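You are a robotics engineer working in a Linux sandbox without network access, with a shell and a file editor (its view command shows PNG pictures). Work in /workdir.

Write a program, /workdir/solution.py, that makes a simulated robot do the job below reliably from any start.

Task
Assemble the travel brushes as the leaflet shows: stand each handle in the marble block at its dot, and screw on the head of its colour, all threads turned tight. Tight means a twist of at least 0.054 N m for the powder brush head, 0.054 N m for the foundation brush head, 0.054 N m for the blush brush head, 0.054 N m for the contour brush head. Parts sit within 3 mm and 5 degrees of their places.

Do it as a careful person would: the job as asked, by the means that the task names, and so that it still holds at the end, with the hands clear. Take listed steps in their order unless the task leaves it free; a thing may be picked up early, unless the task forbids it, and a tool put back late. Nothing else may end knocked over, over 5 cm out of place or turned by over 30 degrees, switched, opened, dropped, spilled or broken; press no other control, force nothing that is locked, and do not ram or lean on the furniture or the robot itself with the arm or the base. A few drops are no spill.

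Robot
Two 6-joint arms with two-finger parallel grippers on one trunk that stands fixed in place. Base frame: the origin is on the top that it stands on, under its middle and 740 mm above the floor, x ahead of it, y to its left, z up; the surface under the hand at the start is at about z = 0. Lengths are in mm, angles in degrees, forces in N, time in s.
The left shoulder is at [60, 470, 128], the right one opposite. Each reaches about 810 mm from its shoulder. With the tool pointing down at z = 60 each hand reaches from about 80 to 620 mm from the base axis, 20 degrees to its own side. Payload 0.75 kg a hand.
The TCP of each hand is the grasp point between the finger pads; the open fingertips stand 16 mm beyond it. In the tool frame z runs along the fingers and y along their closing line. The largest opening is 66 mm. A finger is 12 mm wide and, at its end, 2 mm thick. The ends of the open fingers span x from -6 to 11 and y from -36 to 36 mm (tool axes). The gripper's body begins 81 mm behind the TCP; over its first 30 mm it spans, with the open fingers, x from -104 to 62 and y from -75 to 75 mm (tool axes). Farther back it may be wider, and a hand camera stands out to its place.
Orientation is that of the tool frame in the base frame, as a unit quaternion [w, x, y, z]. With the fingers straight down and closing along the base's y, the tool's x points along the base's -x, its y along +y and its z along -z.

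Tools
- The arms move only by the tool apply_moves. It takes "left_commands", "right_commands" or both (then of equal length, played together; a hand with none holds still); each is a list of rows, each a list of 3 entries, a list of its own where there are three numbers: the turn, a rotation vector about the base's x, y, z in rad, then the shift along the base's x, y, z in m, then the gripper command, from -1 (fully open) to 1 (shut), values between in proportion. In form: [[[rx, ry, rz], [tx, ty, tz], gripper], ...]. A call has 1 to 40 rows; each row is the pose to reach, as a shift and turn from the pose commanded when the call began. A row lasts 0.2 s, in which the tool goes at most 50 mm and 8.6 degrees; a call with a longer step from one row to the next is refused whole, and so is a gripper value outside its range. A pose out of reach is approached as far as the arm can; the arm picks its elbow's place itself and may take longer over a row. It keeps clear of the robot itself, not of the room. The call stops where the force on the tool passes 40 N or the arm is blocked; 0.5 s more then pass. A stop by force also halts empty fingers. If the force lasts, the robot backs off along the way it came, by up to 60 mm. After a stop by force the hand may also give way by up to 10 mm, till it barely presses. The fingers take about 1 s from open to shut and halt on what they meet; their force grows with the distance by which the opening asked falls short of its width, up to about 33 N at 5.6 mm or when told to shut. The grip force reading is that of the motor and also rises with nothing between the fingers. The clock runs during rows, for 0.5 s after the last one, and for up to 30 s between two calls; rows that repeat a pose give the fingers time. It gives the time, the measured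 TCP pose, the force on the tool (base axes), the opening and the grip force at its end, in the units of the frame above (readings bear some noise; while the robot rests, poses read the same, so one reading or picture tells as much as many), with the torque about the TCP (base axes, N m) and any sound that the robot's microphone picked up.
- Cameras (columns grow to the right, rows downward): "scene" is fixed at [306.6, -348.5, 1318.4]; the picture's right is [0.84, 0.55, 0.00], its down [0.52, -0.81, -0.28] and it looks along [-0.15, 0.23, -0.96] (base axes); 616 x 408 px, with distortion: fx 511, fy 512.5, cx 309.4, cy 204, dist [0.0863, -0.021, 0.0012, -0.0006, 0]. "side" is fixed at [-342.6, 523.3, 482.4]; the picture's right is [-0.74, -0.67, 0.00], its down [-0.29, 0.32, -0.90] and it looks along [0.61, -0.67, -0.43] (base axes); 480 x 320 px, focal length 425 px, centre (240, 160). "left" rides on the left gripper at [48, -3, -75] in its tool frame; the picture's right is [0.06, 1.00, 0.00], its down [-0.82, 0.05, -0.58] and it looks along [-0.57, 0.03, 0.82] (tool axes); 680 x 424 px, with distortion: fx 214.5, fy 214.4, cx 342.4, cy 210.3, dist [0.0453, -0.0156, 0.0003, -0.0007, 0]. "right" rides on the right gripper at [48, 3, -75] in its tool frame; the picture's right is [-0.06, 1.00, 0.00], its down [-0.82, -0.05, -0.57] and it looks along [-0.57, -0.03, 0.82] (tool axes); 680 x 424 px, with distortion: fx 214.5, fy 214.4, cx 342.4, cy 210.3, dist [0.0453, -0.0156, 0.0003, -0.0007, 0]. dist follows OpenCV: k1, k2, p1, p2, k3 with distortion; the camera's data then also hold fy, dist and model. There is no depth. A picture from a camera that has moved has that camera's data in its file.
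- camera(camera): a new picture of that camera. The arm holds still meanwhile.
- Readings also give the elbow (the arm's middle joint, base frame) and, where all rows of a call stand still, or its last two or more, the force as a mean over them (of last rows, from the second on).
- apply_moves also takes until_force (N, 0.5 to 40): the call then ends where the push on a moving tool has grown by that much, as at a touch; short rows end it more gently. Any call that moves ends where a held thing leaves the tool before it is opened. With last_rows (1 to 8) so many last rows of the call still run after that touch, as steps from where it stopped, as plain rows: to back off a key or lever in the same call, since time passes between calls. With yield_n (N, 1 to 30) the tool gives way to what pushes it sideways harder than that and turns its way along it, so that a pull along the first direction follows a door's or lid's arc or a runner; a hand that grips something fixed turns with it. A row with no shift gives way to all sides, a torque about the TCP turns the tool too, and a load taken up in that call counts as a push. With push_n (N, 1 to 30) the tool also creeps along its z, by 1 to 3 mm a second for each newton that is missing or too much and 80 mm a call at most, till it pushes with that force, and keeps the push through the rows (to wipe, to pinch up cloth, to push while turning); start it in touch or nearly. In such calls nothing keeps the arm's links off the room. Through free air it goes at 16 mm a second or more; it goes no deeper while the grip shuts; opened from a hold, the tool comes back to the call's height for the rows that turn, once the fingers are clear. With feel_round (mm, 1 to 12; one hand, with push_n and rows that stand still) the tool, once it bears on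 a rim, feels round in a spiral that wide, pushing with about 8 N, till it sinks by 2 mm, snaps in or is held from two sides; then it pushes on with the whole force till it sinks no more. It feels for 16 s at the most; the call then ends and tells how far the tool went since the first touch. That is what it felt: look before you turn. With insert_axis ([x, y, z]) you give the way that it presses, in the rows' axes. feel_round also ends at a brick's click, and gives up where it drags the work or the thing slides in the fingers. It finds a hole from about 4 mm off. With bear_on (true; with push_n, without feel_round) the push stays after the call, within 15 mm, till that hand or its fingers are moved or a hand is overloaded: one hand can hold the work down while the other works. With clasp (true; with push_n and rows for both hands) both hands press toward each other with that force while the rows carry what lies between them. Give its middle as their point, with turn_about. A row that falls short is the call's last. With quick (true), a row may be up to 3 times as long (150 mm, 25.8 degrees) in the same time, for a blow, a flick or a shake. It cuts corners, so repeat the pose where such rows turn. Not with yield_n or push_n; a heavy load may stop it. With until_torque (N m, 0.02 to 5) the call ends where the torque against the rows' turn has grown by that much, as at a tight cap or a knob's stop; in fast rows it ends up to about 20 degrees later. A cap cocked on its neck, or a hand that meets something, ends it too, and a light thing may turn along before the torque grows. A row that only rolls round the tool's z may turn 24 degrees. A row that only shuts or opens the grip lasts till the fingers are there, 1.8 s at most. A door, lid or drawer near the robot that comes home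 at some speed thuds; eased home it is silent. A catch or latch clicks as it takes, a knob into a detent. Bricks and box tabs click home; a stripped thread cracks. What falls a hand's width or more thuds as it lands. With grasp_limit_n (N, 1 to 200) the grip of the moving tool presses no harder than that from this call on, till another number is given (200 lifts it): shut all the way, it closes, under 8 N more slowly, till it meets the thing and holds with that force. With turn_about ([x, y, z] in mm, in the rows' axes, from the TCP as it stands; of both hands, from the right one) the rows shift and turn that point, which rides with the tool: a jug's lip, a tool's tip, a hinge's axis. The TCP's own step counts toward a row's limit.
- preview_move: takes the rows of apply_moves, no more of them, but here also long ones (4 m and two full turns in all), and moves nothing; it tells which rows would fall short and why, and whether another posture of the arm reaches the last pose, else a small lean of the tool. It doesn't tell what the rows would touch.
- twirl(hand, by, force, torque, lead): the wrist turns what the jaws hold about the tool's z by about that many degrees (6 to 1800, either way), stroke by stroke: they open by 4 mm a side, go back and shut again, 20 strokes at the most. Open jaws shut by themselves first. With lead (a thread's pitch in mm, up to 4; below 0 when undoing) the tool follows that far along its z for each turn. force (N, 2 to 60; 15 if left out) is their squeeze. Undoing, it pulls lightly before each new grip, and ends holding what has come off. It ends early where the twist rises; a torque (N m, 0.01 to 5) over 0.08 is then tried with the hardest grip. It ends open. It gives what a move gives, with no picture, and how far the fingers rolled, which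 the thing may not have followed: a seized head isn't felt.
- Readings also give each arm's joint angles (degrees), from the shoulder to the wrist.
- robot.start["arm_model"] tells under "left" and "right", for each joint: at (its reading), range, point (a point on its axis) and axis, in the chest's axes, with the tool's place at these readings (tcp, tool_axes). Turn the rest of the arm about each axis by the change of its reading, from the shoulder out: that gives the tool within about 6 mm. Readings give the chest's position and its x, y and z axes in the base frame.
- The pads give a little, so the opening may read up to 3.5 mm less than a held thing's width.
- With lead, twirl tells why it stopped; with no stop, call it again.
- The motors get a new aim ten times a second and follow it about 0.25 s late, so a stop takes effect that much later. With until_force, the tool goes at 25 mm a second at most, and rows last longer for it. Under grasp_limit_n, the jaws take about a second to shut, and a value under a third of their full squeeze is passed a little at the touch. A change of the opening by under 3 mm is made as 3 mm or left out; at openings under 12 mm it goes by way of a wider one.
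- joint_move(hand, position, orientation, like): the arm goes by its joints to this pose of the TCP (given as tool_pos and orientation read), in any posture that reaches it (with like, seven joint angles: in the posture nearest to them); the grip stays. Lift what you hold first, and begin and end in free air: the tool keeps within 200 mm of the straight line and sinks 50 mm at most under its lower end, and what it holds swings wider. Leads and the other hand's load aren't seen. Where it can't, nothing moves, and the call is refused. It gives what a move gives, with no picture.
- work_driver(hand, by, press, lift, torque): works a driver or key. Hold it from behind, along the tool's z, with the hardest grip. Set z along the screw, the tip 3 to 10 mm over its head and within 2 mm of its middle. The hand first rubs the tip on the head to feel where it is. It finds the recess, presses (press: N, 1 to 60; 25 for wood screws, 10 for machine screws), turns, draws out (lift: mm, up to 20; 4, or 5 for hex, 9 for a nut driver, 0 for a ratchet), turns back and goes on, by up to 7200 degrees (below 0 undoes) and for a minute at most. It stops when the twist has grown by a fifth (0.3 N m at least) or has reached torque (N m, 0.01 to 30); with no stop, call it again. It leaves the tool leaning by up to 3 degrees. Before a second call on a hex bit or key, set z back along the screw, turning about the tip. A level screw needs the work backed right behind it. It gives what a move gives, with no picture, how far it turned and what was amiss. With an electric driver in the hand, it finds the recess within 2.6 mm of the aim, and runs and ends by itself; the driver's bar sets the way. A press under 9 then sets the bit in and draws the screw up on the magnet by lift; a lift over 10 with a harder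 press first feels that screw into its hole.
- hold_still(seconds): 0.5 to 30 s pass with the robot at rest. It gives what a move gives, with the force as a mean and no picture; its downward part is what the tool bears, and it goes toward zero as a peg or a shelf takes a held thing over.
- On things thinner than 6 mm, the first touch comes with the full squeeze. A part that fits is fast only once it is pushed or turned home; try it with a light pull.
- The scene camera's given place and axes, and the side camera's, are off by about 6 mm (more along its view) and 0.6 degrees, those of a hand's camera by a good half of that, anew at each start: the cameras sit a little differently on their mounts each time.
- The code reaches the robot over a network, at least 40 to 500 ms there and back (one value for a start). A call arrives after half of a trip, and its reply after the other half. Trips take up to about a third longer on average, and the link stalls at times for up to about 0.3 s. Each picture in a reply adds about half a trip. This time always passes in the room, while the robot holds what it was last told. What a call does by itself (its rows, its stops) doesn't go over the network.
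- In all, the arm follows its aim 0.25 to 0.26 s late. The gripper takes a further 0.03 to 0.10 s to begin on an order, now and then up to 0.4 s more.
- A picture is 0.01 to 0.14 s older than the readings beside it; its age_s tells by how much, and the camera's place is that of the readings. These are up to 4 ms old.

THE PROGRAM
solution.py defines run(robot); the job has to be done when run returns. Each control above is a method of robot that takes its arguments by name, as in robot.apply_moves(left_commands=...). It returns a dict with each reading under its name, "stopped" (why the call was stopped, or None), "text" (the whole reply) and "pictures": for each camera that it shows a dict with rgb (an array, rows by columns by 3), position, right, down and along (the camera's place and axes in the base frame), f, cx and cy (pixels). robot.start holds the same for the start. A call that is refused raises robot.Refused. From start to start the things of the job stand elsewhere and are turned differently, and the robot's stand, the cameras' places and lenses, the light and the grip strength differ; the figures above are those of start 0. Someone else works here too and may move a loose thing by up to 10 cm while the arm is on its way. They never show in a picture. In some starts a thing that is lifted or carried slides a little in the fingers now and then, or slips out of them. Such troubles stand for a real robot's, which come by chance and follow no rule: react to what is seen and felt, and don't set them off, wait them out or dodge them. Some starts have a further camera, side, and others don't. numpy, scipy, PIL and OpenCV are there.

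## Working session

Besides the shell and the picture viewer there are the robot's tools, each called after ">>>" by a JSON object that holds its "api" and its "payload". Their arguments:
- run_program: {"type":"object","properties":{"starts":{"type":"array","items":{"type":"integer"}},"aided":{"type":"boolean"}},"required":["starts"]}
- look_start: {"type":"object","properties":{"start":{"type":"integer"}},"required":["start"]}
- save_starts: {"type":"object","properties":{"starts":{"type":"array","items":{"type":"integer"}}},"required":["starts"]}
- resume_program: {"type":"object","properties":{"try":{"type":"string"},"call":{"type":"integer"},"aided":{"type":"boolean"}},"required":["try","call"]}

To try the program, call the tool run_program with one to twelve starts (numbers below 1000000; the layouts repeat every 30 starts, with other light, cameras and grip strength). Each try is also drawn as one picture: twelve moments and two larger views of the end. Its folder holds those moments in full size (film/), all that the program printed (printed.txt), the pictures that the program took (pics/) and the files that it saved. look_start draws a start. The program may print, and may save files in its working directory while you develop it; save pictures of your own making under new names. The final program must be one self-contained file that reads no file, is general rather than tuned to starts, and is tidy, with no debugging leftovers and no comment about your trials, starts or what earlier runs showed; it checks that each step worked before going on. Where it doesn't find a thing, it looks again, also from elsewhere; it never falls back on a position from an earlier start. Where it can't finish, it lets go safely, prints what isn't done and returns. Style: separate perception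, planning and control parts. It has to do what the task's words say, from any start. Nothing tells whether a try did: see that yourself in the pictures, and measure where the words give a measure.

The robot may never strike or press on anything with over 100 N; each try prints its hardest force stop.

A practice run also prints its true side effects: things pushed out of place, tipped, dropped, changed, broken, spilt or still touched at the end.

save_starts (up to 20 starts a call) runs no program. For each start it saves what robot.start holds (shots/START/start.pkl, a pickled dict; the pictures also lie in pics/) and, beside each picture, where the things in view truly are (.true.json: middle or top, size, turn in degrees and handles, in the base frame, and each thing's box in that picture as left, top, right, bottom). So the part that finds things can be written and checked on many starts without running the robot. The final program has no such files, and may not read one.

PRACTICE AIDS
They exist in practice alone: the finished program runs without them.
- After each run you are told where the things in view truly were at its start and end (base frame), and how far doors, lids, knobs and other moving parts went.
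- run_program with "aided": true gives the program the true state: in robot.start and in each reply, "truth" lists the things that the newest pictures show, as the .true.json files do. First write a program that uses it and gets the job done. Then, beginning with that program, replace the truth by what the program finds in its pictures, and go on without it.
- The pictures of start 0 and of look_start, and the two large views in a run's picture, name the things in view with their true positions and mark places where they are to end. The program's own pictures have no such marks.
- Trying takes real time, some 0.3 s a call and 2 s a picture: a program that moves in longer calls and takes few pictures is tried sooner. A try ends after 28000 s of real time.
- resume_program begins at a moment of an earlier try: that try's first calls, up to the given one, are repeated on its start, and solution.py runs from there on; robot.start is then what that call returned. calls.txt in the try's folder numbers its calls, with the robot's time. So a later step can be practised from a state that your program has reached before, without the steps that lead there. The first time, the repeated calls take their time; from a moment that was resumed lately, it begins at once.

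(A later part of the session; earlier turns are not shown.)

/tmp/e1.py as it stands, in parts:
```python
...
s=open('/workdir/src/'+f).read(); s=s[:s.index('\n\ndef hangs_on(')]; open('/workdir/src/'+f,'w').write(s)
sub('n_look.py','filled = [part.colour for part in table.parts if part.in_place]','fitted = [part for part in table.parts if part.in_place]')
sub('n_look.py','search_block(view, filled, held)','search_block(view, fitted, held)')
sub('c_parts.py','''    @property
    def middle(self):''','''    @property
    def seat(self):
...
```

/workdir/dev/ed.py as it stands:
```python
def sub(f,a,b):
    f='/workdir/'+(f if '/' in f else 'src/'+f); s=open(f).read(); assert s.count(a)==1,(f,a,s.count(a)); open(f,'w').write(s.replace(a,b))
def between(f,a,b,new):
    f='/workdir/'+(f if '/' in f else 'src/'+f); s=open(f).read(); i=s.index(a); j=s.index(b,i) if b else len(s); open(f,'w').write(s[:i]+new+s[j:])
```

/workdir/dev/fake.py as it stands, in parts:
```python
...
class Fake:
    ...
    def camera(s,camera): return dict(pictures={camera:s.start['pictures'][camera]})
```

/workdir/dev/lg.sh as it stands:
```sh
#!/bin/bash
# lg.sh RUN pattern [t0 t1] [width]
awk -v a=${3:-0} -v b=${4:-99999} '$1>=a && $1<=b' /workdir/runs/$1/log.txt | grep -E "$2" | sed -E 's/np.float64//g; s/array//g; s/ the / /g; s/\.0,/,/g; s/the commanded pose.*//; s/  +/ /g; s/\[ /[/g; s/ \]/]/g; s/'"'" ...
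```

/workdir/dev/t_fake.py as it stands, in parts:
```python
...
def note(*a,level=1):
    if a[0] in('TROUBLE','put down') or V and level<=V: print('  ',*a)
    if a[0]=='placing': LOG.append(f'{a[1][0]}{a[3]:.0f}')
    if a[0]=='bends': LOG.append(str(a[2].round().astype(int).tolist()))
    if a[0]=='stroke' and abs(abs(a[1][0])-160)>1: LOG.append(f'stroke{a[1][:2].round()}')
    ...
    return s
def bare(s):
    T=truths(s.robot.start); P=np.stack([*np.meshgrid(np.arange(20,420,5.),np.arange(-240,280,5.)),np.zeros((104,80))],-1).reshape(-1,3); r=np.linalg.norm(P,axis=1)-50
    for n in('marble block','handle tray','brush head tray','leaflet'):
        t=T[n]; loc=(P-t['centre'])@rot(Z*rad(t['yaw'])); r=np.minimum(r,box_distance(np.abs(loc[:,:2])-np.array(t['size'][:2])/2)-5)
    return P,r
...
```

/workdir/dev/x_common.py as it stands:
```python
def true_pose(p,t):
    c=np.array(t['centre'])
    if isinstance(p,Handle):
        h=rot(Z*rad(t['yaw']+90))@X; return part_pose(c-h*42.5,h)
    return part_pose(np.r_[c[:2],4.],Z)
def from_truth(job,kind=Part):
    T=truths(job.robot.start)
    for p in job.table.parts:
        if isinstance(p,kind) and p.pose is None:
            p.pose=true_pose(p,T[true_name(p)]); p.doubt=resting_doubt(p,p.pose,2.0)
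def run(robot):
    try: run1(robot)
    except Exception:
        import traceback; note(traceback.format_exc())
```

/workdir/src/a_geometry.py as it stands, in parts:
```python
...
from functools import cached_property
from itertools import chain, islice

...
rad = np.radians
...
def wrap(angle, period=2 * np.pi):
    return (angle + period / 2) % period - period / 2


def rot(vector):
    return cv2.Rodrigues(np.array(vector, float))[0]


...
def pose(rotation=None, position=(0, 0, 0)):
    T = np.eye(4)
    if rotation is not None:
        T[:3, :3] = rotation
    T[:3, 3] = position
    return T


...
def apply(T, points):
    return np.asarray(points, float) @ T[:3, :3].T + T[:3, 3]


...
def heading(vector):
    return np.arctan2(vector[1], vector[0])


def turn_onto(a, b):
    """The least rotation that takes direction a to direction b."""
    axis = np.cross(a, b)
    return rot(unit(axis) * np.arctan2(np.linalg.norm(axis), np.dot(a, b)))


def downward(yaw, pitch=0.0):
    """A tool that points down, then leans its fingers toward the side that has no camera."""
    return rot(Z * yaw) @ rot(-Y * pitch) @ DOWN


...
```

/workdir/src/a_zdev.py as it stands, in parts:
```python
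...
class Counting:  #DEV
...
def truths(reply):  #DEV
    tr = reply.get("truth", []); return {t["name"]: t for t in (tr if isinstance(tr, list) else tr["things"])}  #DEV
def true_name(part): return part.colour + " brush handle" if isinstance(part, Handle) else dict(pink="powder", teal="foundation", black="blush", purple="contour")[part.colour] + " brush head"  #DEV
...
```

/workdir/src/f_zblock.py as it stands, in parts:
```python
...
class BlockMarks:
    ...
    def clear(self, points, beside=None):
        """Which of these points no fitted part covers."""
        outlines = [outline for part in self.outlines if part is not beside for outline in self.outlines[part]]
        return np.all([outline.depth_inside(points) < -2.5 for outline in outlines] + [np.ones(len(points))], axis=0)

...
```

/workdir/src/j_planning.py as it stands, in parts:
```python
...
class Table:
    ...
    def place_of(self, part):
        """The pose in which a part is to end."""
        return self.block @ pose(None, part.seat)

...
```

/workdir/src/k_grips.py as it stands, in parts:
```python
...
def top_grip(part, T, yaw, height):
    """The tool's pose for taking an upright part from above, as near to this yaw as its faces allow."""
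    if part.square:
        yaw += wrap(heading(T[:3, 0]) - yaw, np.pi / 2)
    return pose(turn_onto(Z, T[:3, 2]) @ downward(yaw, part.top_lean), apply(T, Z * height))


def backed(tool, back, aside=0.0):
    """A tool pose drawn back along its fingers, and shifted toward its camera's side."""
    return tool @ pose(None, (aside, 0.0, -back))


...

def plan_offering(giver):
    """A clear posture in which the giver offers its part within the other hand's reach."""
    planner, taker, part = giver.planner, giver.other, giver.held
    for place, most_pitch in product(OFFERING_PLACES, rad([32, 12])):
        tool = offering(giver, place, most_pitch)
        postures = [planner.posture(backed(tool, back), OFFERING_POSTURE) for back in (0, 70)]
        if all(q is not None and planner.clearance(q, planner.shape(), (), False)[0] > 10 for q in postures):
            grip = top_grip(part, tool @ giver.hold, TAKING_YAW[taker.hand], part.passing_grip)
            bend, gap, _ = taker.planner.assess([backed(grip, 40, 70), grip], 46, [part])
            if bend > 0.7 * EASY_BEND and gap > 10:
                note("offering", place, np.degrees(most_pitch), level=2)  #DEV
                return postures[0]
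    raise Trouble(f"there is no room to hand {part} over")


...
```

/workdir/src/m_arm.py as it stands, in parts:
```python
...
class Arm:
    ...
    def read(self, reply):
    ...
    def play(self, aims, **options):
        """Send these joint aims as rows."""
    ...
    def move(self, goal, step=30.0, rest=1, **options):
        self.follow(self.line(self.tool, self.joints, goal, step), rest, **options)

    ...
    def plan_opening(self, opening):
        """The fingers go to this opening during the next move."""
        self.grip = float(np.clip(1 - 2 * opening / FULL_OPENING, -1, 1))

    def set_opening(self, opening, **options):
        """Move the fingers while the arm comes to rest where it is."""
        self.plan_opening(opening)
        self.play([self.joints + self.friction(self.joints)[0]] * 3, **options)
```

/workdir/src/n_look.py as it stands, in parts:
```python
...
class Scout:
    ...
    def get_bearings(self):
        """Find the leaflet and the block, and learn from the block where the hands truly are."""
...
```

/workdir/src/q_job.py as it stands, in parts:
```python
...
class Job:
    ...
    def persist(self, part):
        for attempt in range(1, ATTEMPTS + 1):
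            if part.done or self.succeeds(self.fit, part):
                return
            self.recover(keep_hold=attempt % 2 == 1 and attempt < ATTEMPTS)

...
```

```bash
cd /workdir/dev; python3 - <<'E'
from ed import *
sub('a_geometry.py','import chain, islice','import chain, islice, product')
sub('dev/t_fake.py','def bare(s):\n','def bare(s):\n    s=s[0]\n')
sub('dev/t_fake.py',"    if a[0]=='bends': LOG","    if a[0]=='offering' and (a[1]!=(240,90,200) or a[2]<30): LOG.append(f'OFFER{a[1:]}')\n    if a[0]=='xbends': LOG")
E
(python3 t_fake.py $(seq 0 14) > /tmp/a.txt 2>&1 &  python3 t_fake.py $(seq 15 29) > /tmp/b.txt 2>&1; wait); cat /tmp/a.txt /tmp/b.txt | grep -v "put down" | cut -c1-150
```

```text
0 sim 667 cpu 9 True r90 r90 r90 r90 r90 r90 l90 r90
1 sim 660 cpu 8 True r90 r90 r-90 r90 r90 r90 r90 r90
2 sim 625 cpu 7 True r90 r90 r90 r90 r90 r90 r90 r90
3 sim 874 cpu 15 True l90 l90 l90 l90 l90 l90 l90 l90
4 sim 623 cpu 7 True r90 r90 r90 r90 r90 r90 r90 r90
5 sim 668 cpu 8 True r90 r90 r90 r90 r90 r90 l-90 r90
6 sim 736 cpu 11 True r90 r90 l90 r90 r90 r90 l90 l90
7 sim 659 cpu 8 True r90 r-90 r-90 r90 r90 r90 r90 r90
8 sim 691 cpu 10 True r-90 r-90 r-90 r-90 r-90 r-90 l90 l90
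9 sim 636 cpu 7 True r90 r90 r90 r90 r90 r90 r90 r90
10 sim 629 cpu 7 True r90 r90 r90 r90 r90 r90 r90 r90
11 sim 667 cpu 8 True r-90 r-90 r90 r90 r90 r90 r90 r90
12 sim 673 cpu 9 True r-90 r-90 r-90 r-90 r90 r-90 l90 r90
13 sim 688 cpu 9 True r-90 r-90 r-90 r-90 l90 l90 r-90 r-90
14 sim 645 cpu 7 True r90 r90 r90 r90 r90 r90 r90 r90
15 sim 664 cpu 9 True r90 r90 r90 r90 r90 l90 r90 r90
16 sim 641 cpu 7 True r90 r90 r90 r90 r90 r90 r90 r90
17 sim 772 cpu 11 True r90 r90 l-90 l90 r90 r90 l-90 l90
18 sim 738 cpu 10 True r-90 l90 r90 r-90 l90 l90 r90 r90
19 sim 637 cpu 7 True r90 r90 r90 r90 r90 r90 r90 r90
20 sim 647 cpu 7 True r90 r90 r90 r90 r90 r90 r90 r90
21 sim 648 cpu 8 True r90 r90 r90 r90 r90 r90 r90 r90
22 sim 660 cpu 7 True r-90 r-90 r90 r90 r-90 r-90 r90 r90
23 sim 664 cpu 7 True r90 r90 r90 r90 r90 r90 r90 r90
24 sim 648 cpu 8 True r90 r90 r90 r90 r90 r90 r90 r90
25 sim 670 cpu 7 True r90 r90 r-90 r90 r90 r90 r90 r90
26 sim 631 cpu 7 True r90 r90 r90 r90 r90 r90 r90 r90
27 sim 676 cpu 8 True r90 r90 r90 r90 r90 l90 r90 r90
28 sim 872 cpu 15 True l-90 r90 l90 l90 l-90 l-90 l90 l90
29 sim 685 cpu 8 True r90 r90 r90 r90 r90 l90 r90 r90
```

```bash
cd /workdir/dev; cat > t_offer.py <<'E'
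import sys; L=sys.argv[1:]; sys.argv=sys.argv[:1]
exec(open('t_fake.py').read())
for n in L:
    f=Fake(int(n)); j=g['Job'](f); j.scout.get_bearings(); t=j.table; out=[]
    for p in t.parts[:3]: p.in_place=True; p.pose=t.place_of(p)
    def test(arm,part,sw):
        arm.held=part; arm.hold=pose(None,(3,0,10))@pose(rot(Y*rad(90-sw)))@pose(None,-Z*part.side_grip); LOG.clear()
        try: g['plan_offering'](arm); r=LOG[0][6:-1].replace('np.float64','').replace(' ','') if LOG else 'ok'
        except Trouble: r='NONE'
        arm.held=None; out.append(f'{arm.hand[0]}{sw}:{r}')
    for sw in(-30,30,60,88): test(j.arms[0],t.parts[3],sw)
    for sw in(0,60): test(j.arms[1],t.parts[3],sw)
    for p in t.parts[:7]: p.in_place=True; p.pose=t.place_of(p)
    for a in j.arms: test(a,t.parts[7],0)
    print(n,*out)
E
python3 t_offer.py 0 1 3 4 8 14 16 17 21 28; cat > exp17.py <<'E'
_tl=take_lying; _k=[0]
def take_lying(arm,part,grip):
    _tl(arm,part,grip)
    if part.missed_grips: return
    part.missed_grips=0
    if getattr(part,'loosened',0): return
    part.loosened=1
    arm.move(backed(arm.tool,45))
    _k[0]+=1; limit=1
    for k in range(3):
        arm.plan_opening(15.5+0.3*k+0.2*_k[0]); arm.play([arm.aim],grasp_limit_n=limit)
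        arm.set_opening(0.0,grasp_limit_n=200)
        T=truths(arm.robot.camera(camera=arm.hand)).get(true_name(part))
        note('LOOSE',k,arm.opening,T and (T['centre'],T['tilt']))
        if not T or abs(T['tilt']-90)>20: break
def run1(robot):
    job=Job(Counting(robot)); job.scout.get_bearings()
    for h in job.table.handles.values(): job.persist(h)
E
cd ..; cat dev/x_common.py dev/exp17.py > dev/x.py; python3 dev/build.py dev/x.py
```

```text
0 l-30:ok l30:(240,90,235),(12.000000000000002) l60:(240,90,235),(12.000000000000002) l88:(240,90,235),(32.0) r0:ok r60:(300,90,220),(12.000000000000002) l0:(240,90,265),(32.0) r0:ok
1 l-30:ok l30:(240,90,235),(12.000000000000002) l60:(240,90,235),(32.0) l88:(240,90,235),(32.0) r0:ok r60:(300,90,220),(12.000000000000002) l0:(240,90,235),(32.0) r0:(190,90,220),(32.0)
3 l-30:ok l30:(240,90,200),(12.000000000000002) l60:(240,90,200),(12.000000000000002) l88:(240,90,200),(12.000000000000002) r0:ok r60:(240,90,200),(12.000000000000002) l0:ok r0:ok
4 l-30:ok l30:(240,90,235),(32.0) l60:(240,90,235),(12.000000000000002) l88:(240,90,235),(12.000000000000002) r0:ok r60:(240,150,245),(12.000000000000002) l0:ok r0:(240,150,245),(32.0)
8 l-30:ok l30:(240,90,235),(32.0) l60:(240,90,235),(12.000000000000002) l88:(240,90,235),(12.000000000000002) r0:ok r60:(240,90,200),(12.000000000000002) l0:(240,150,245),(32.0) r0:(240,90,235),(32.0)
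14 l-30:ok l30:(240,90,235),(32.0) l60:(240,90,235),(12.000000000000002) l88:(240,90,235),(12.000000000000002) r0:ok r60:(300,90,220),(12.000000000000002) l0:(240,150,245),(32.0) r0:ok
16 l-30:ok l30:(240,90,235),(12.000000000000002) l60:(240,90,235),(12.000000000000002) l88:(240,90,235),(12.000000000000002) r0:ok r60:(300,90,220),(32.0) l0:(300,90,220),(32.0) r0:(300,90,220),(32.0)
17 l-30:ok l30:(240,90,235),(12.000000000000002) l60:(240,90,235),(12.000000000000002) l88:(190,90,220),(12.000000000000002) r0:ok r60:(300,90,220),(12.000000000000002) l0:(190,90,220),(32.0) r0:(240,90,265),(32.0)
21 l-30:ok l30:(240,90,235),(12.000000000000002) l60:(240,90,235),(12.000000000000002) l88:(240,90,200),(12.000000000000002) r0:ok r60:(300,90,220),(12.000000000000002) l0:(240,150,245),(32.0) r0:(300,90,220),(32.0)
28 l-30:ok l30:ok l60:(240,90,200),(12.000000000000002) l88:(240,90,200),(12.000000000000002) r0:ok r60:(240,90,200),(12.000000000000002) l0:(240,90,235),(32.0) r0:ok
```

```bash
cd /workdir/dev; python3 - <<'E'
from ed import *
sub('k_grips.py','''    if part.square:
        yaw += wrap(heading(T[:3, 0]) - yaw, np.pi / 2)
    return pose(turn_onto(Z, T[:3, 2]) @ downward(yaw, part.top_lean), apply(T, Z * height))''','''    lean = turn_onto(Z, T[:3, 2])
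    if part.square:
        yaw += wrap(heading(lean.T @ T[:3, 0]) - yaw, np.pi / 2)
    return pose(lean @ downward(yaw, part.top_lean), apply(T, Z * height))''')
E
cd ..; python3 dev/build.py dev/x.py
```

```text
(no output)
```

>>> {"api": "run_program", "payload": {"starts": [77,78], "aided": true}}

```text
start 77: the program ran to its end; ended at 1722 s after 875 calls; force stops 0; side effects: none; picture: runs/035_start77/film.png
truly, at the start (base frame, mm): marble block middle [283.0, 44.0, 18.0], turned 53.0 degrees; pink brush handle middle [278.0, 278.0, 19.0], turned -98.0 degrees; teal brush handle middle [291.0, 367.0, 19.0], turned -98.0 degrees; black brush handle middle [272.0, 233.0, 19.0], turned -98.0 degrees; purple brush handle middle [284.0, 322.0, 19.0], turned -98.0 degrees; powder brush head middle [344.0, -205.0, 33.0], turned -90.0 degrees; foundation brush head middle [274.0, -125.0, 30.0], turned -90.0 degrees; blush brush head middle [344.0, -125.0, 29.0], turned -90.0 degrees; contour brush head middle [274.0, -205.0, 26.0], turned -90.0 degrees; brush head tray middle [309.0, -165.0, 6.0], turned -90.0 degrees; leaflet middle [563.0, 91.0, 133.0], turned -104.0 degrees; handle tray middle [283.0, 300.0, 6.0], turned -98.0 degrees; lilac pyjama shorts middle [339.0, 574.0, 34.0], its own corners (two of the hem, then the upper outer ends) [[329.0, 528.0, 1.0], [458.0, 537.0, 1.0], [457.0, 642.0, 5.0], [309.0, 667.0, 2.0]], the middle of its top edge [415.0, 594.0, 1.0], 18% lying open
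truly, at the end (base frame, mm): marble block middle [283.0, 45.0, 18.0], turned 53.0 degrees; pink brush handle middle [228.0, -29.0, 51.0], turned -127.0 degrees; teal brush handle middle [265.0, 20.0, 51.0], turned -127.0 degrees; black brush handle middle [100.0, 107.0, 43.0], turned -166.0 degrees; purple brush handle middle [133.0, 28.0, 43.0], turned -166.0 degrees; powder brush head middle [344.0, -205.0, 33.0], turned -90.0 degrees; foundation brush head middle [274.0, -125.0, 30.0], turned -90.0 degrees; blush brush head middle [344.0, -125.0, 29.0], turned -90.0 degrees; contour brush head middle [274.0, -205.0, 26.0], turned -90.0 degrees; handle tray middle [283.0, 300.0, 6.0], turned -98.0 degrees; lilac pyjama shorts middle [339.0, 574.0, 34.0], its own corners (two of the hem, then the upper outer ends) [[329.0, 528.0, 1.0], [458.0, 537.0, 1.0], [457.0, 642.0, 5.0], [309.0, 667.0, 2.0]], the middle of its top edge [415.0, 594.0, 1.0], 18% lying open; brush head tray middle [309.0, -165.0, 6.0], turned -90.0 degrees; leaflet middle [563.0, 91.0, 133.0], turned -104.0 degrees
Trouble: the teal handle has left the fingers.
Trouble: the pink handle has left the fingers.
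Trouble: the purple handle has left the fingers.
Trouble: the purple handle does not go into its socket.
Trouble: the purple handle does not go into its socket.
Trouble: the purple handle does not go into its socket.
Trouble: the purple handle does not go into its socket.
Trouble: the black handle has left the fingers.
Trouble: the black handle does not go into its socket.
Trouble: the black handle does not go into its socket.
Trouble: the black handle does not go into its socket.
Trouble: the black handle does not go into its socket.

start 78: the program ran to its end; ended at 717 s after 370 calls; force stops 1, the hardest at 51 N; side effects: none; picture: runs/035_start78/film.png
truly, at the start (base frame, mm): marble block middle [238.0, 41.0, 18.0], turned -143.0 degrees; pink brush handle middle [236.0, 240.0, 19.0], turned -88.0 degrees; teal brush handle middle [234.0, 330.0, 19.0], turned -88.0 degrees; black brush handle middle [238.0, 195.0, 19.0], turned -88.0 degrees; purple brush handle middle [235.0, 285.0, 19.0], turned -88.0 degrees; powder brush head middle [302.0, -313.0, 33.0], turned -84.0 degrees; foundation brush head middle [224.0, -241.0, 30.0], turned -84.0 degrees; blush brush head middle [294.0, -233.0, 29.0], turned -84.0 degrees; contour brush head middle [233.0, -321.0, 26.0], turned -84.0 degrees; leaflet middle [495.0, -17.0, 133.0], turned -92.0 degrees; handle tray middle [237.0, 262.0, 6.0], turned -88.0 degrees; brush head tray middle [263.0, -277.0, 6.0], turned -84.0 degrees; lilac pyjama shorts middle [289.0, 524.0, 34.0], its own corners (two of the hem, then the upper outer ends) [[279.0, 478.0, 1.0], [408.0, 487.0, 1.0], [407.0, 591.0, 5.0], [259.0, 617.0, 2.0]], the middle of its top edge [365.0, 544.0, 1.0], 18%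 lying open
truly, at the end (base frame, mm): marble block middle [238.0, 41.0, 18.0], turned -143.0 degrees; pink brush handle middle [313.0, 96.0, 51.0], turned -53.0 degrees; teal brush handle middle [263.0, 59.0, 51.0], turned -144.0 degrees; black brush handle middle [213.0, 22.0, 51.0], turned -53.0 degrees; purple brush handle middle [163.0, -14.0, 51.0], turned 37.0 degrees; foundation brush head middle [224.0, -241.0, 30.0], turned -84.0 degrees; blush brush head middle [294.0, -233.0, 29.0], turned -84.0 degrees; contour brush head middle [233.0, -321.0, 26.0], turned -84.0 degrees; lilac pyjama shorts middle [289.0, 524.0, 34.0], its own corners (two of the hem, then the upper outer ends) [[279.0, 478.0, 1.0], [408.0, 487.0, 1.0], [407.0, 591.0, 5.0], [259.0, 617.0, 2.0]], the middle of its top edge [365.0, 544.0, 1.0], 18% lying open; handle tray middle [230.0, 261.0, 6.0], turned -90.0 degrees; leaflet middle [495.0, -17.0, 133.0], turned -92.0 degrees; brush head tray middle [263.0, -277.0, 6.0], turned -84.0 degrees
Trouble: the teal handle has left the fingers.
Trouble: the pink handle has left the fingers.
Trouble: the purple handle has left the fingers.
Trouble: the black handle has left the fingers.
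Trouble: the fingers missed the black handle.
Trouble: the left arm stopped in row 1 (left hand): the force on the tool passed its limit at 51 N (the readings are from after the stop); the commanded pose is now the measured one.
```

```bash
cd /workdir; for s in 77 78; do dev/lg.sh 035_start$s 'LOOSE|SWUNG|unswung|offering|TROUBLE|TRUE|Trace|Error' 0 9999 130; done
```

```text
89 LOOSE 0 0.0 ([289, 369, 19.0], 90)
92 LOOSE 1 0.0 ([289, 369, 19.0], 90)
95 LOOSE 2 0.0 ([289, 369, 19.0], 90)
95 offering (240, 90, 200) 32.0
109 TROUBLE teal handle has left fingers [fit, fetch, hand_over, see_held]
154 offering (240, 90, 200) 32.0
168 offering (240, 90, 200) 32.0
218 TRUE teal handle [265, 20, 51.0] -127.0 0 [8, 93.0]
242 LOOSE 0 0.0 ([275, 278, 19.0], 90)
245 LOOSE 1 0.0 ([275, 278, 19.0], 90)
248 LOOSE 2 0.0 ([275, 278, 19.0], 90)
248 offering (240, 90, 200) 32.0
261 TROUBLE pink handle has left fingers [fit, fetch, hand_over, see_held]
303 offering (240, 90, 200) 32.0
316 offering (240, 90, 200) 32.0
362 TRUE pink handle [228, -29, 51.0] -127.0 0 [8, 93.0]
397 LOOSE 0 0.0 ([272, 322, 19.0], 90)
400 LOOSE 1 0.0 ([272, 322, 19.0], 90)
403 LOOSE 2 0.0 ([272, 322, 19.0], 90)
403 offering (240, 90, 200) 32.0
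416 TROUBLE purple handle has left fingers [fit, fetch, hand_over, see_held]
450 offering (240, 90, 200) 32.0
458 offering (240, 90, 200) 32.0
604 TROUBLE purple handle does not go into its socket [fit, stand_handle]
744 TROUBLE purple handle does not go into its socket [fit, stand_handle]
842 TROUBLE purple handle does not go into its socket [fit, stand_handle]
980 TROUBLE purple handle does not go into its socket [fit, stand_handle]
1037 LOOSE 0 0.0 ([262, 237, 19.0], 90)
1041 LOOSE 1 0.0 ([262, 237, 19.0], 90)
1045 LOOSE 2 0.0 ([262, 237, 19.0], 90)
1045 offering (240, 90, 200) 32.0
1058 TROUBLE black handle has left fingers [fit, fetch, hand_over, see_held]
1099 offering (240, 90, 200) 32.0
1113 offering (240, 90, 200) 32.0
1264 TROUBLE black handle does not go into its socket [fit, stand_handle]
1415 TROUBLE black handle does not go into its socket [fit, stand_handle]
1532 TROUBLE black handle does not go into its socket [fit, stand_handle]
1686 TROUBLE black handle does not go into its socket [fit, stand_handle]
89 LOOSE 0 0.0 ([239, 331, 19.0], 90)
91 LOOSE 1 0.0 ([239, 331, 19.0], 90)
94 LOOSE 2 0.0 ([239, 331, 19.0], 90)
94 offering (240, 90, 200) 32.0
107 TROUBLE teal handle has left fingers [fit, fetch, hand_over, see_held]
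146 offering (240, 90, 200) 32.0
159 offering (240, 90, 200) 32.0
200 TRUE teal handle [263, 59, 51.0] -144.0 0 [8, 93.0]
226 LOOSE 0 0.0 ([234, 246, 19.0], 90)
228 LOOSE 1 0.0 ([234, 246, 19.0], 90)
231 LOOSE 2 0.0 ([234, 246, 19.0], 90)
231 offering (240, 90, 200) 32.0
244 TROUBLE pink handle has left fingers [fit, fetch, hand_over, see_held]
278 offering (240, 90, 200) 32.0
291 offering (240, 90, 200) 32.0
375 TRUE pink handle [313, 96, 51.0] -53.0 0 [8, 93.0]
394 LOOSE 0 0.0 ([238, 288, 19.0], 90)
397 LOOSE 1 0.0 ([238, 288, 19.0], 90)
399 LOOSE 2 0.0 ([238, 288, 19.0], 90)
399 offering (240, 90, 200) 32.0
411 TROUBLE purple handle has left fingers [fit, fetch, hand_over, see_held]
447 offering (240, 90, 200) 32.0
461 offering (240, 90, 200) 32.0
506 TRUE purple handle [163, -14, 51.0] 37.0 0 [8, 93.0]
537 LOOSE 0 0.0 ([191, 261, 12.0], 90)
540 LOOSE 1 0.0 ([191, 261, 12.0], 90)
542 LOOSE 2 0.0 ([191, 261, 12.0], 90)
542 offering (240, 90, 200) 32.0
554 TROUBLE black handle has left fingers [fit, fetch, hand_over, see_held]
603 TROUBLE fingers missed black handle [fit, fetch, pick_up, take_lying, take_lying, shut_on]
633 TROUBLE left arm stopped in row 1 (left hand): force on tool passed its limit at 51 N (the readings are from after stop); comm
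663 offering (240, 90, 200) 32.0
674 offering (240, 90, 200) 32.0
716 TRUE black handle [213, 22, 51.0] -53.0 0 [8, 93.0]
```

```bash
cd /workdir && wc -l src/* && dev/lg.sh 035_start77 'placing|enter socket|hold |block|put down' 450 760 220 | head -80
```

```text
   105 src/a_geometry.py
    37 src/a_zdev.py
   142 src/c_parts.py
   220 src/d_views.py
   197 src/f_parts.py
   131 src/f_zblock.py
    54 src/g_table.py
   100 src/h_calibration.py
    99 src/h_tracking.py
    65 src/i_kinematics.py
   205 src/j_planning.py
   127 src/k_grips.py
   112 src/l_places.py
   234 src/m_arm.py
   203 src/n_look.py
   104 src/o_take.py
   253 src/p_place.py
   162 src/q_job.py
  2550 total
450 hold SLID [-21.38 0.27 20.36] [57.29 -0.4 -1.24] 0.87
458 hold SLID [-24.39 0.2 18.02] [57.19 -0.17 3.6] 0.97
472 hold before centring [20.55 -0.64 57.76] [-0.34 0.01 -0.94]
475 hold [20.87 -0.13 57.62] [-18.97 0.22 -54.07] 0.73
483 put down purple handle [130. 15. 0.] 73.44
488 hold [20.91 -0.03 57.54] [-18.99 0.16 -54.06] 0.88
513 hold before centring [15.49 -1.16 55.85] [-0.32 0.01 -0.95]
516 hold [15.56 -0.45 56.55] [-18.17 0.74 -54.34] 0.8
516 placing left purple handle -90.0
521 block (151, 0.87, ([1.59, -1.73, 1.62, 0.2 , -0.24, 0.3]), ([281.69, 41.34, 37.57])) [151, 151, 111, 149]
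523 hold [15.65 -0.47 56.54] [-18.16 0.77 -54.34] 0.77
523 block (117, 0.8, ([0.63, -0.41, 0.06, -0.21, -0.25, 0.15]), ([282.4 , 41.58, 37.62])) [115, 117, None, 113]
526 hold [15.54 -0.47 56.52] [-18.08 0.8 -54.37] 0.78
526 block (109, 0.77, ([0.39, 0.05, 0.16, -0.04, -0.04, 0.]), ([282.6 , 41.92, 37.78])) [109, 109, 107, 109]
538 enter socket [0.79 3.64 7.94] [3.48 -2.61 9.86] [1.54 -1.31 0.1] [10.8, -13.3, -1.4]
541 hold [15.55 -0.44 56.51] [-18.04 0.77 -54.38] 0.77
541 block (110, 0.79, ([-0.24, -0.28, -0.21, -0.03, 0.09, 0.01]), ([282.68, 41.56, 37.57])) [110, 110, 110, 110]
554 enter socket [-0.32 2.67 6.64] [3.32 -1.93 7.3] [1.26 -0.78 -0.22] [11.4, -13.1, -1.7]
557 hold [15.57 -0.4 56.49] [-18. 0.74 -54.39] 0.74
557 block (107, 0.76, ([-0.15, 0.33, 0.16, 0.04, -0.07, 0.04]), ([282.33, 41.65, 37.74])) [107, 106, 107, 105]
571 enter socket [-0.35 4.26 4.92] [3.3 -2.71 6.54] [2.05 -0.81 -0.11] [11.1, -13.3, -1.0]
574 hold [15.62 -0.33 56.47] [-17.98 0.68 -54.4] 0.82
574 block (109, 0.78, ([0.16, -0.14, -0.24, 0.06, 0.01, -0.04]), ([282.53, 41.69, 37.49])) [109, 108, 108, 108]
586 enter socket [0.72 2.11 7.1] [4.58 -3.57 6.46] [1.84 -1.56 -0.5] [11.8, -14.6, -0.7]
590 hold [15.67 -0.29 56.46] [-17.98 0.63 -54.4] 0.8
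590 block (110, 0.79, ([-0.02, -0.21, 0.18, -0.04, -0. , 0.]), ([282.69, 41.55, 37.67])) [108, 109, 110, 109]
603 enter socket [-0.92 3.91 5.54] [3.71 -1.99 6.97] [2.12 -1.31 -0.7] [11.5, -13.9, -1.4]
611 put down purple handle [130. 30. 0.] -73.44
616 hold SLID [17.81 -0.28 57.05] [-18.88 0.59 -54.1] 0.85
630 find block (166, 0.9764705882352941, ([280.97, 43.62, 36.31]))
652 hold before centring [16.25 -2.58 60.68] [-0.31 0.01 -0.95]
655 hold [16.13 0.22 59.91] [-17.88 -0.09 -54.44] 0.84
655 placing left purple handle -90.0
659 block (151, 0.87, ([-1.26, -1.68, 1.37, 0.64, -0.01, 0.07]), ([281.54, 41.6 , 37.69])) [151, 151, None, 151]
661 hold [16.21 0.21 59.76] [-17.91 -0.09 -54.43] 0.69
661 block (120, 0.81, ([0.2 , -0.35, -0.11, -0.05, -0.2 , 0.12]), ([281.94, 41.55, 37.57])) [118, 118, None, 120]
664 hold [16.26 0.23 59.64] [-17.92 -0.1 -54.43] 0.73
664 block (110, 0.78, ([0.13, -0.25, -0.17, -0.01, 0.04, -0.]), ([282.21, 41.5 , 37.39])) [110, 109, 110, 109]
677 enter socket [0.61 4.57 8.05] [3.59 -2.86 10.31] [1.25 -1.5 0.74] [9.1, -10.2, -1.1]
680 hold [16.29 0.22 59.57] [-17.93 -0.09 -54.42] 0.78
680 block (106, 0.76, ([0.01, 0.17, 0.48, 0.01, -0.03, 0.01]), ([282.09, 41.61, 37.87])) [106, 106, 106, 104]
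694 enter socket [0.07 4.94 5.49] [2.53 -2.86 7.46] [1.16 -0.81 -0.07] [10.3, -13.2, 0.0]
697 hold [16.34 0.19 59.52] [-17.94 -0.06 -54.42] 0.84
697 block (113, 0.81, ([0.09, -0.08, -0.1 , 0.15, -0.07, -0.06]), ([282.2 , 41.64, 37.78])) [113, 113, 110, 111]
710 enter socket [0.2 1.99 7.31] [3.47 -2.99 7.89] [1.71 -1.62 0.1] [10.1, -14.4, 0.6]
714 hold [16.38 0.17 59.49] [-17.95 -0.04 -54.41] 0.81
714 block (113, 0.8, ([0.02, 0.07, -0.18, -0.02, 0.04, 0.02]), ([282.15, 41.7 , 37.59])) [112, 112, 113, 112]
727 enter socket [0.82 2.24 6.92] [3.48 -3.33 9.] [1.4 -1.6 0.57] [11.3, -12.8, 0.3]
730 hold [16.43 0.17 59.47] [-17.97 -0.03 -54.41] 0.79
730 block (110, 0.78, ([0.04, 0.04, 0.23, 0.1 , 0.01, -0.05]), ([282.14, 41.75, 37.82])) [109, 109, 110, 109]
743 enter socket [0.62 2.78 6.94] [3.84 -3.38 7.32] [1.17 -1.82 0.55] [10.2, -11.9, -0.8]
754 find block (159, 0.9520958083832335, ([280.89, 43.61, 36.21]))
757 placing left purple handle -90.0
760 block (148, 0.85, ([-1.52, -1.62, 1.28, 0.87, 0.16, 0.04]), ([281.25, 41.42, 37.5])) [148, 148, None, 148]
```

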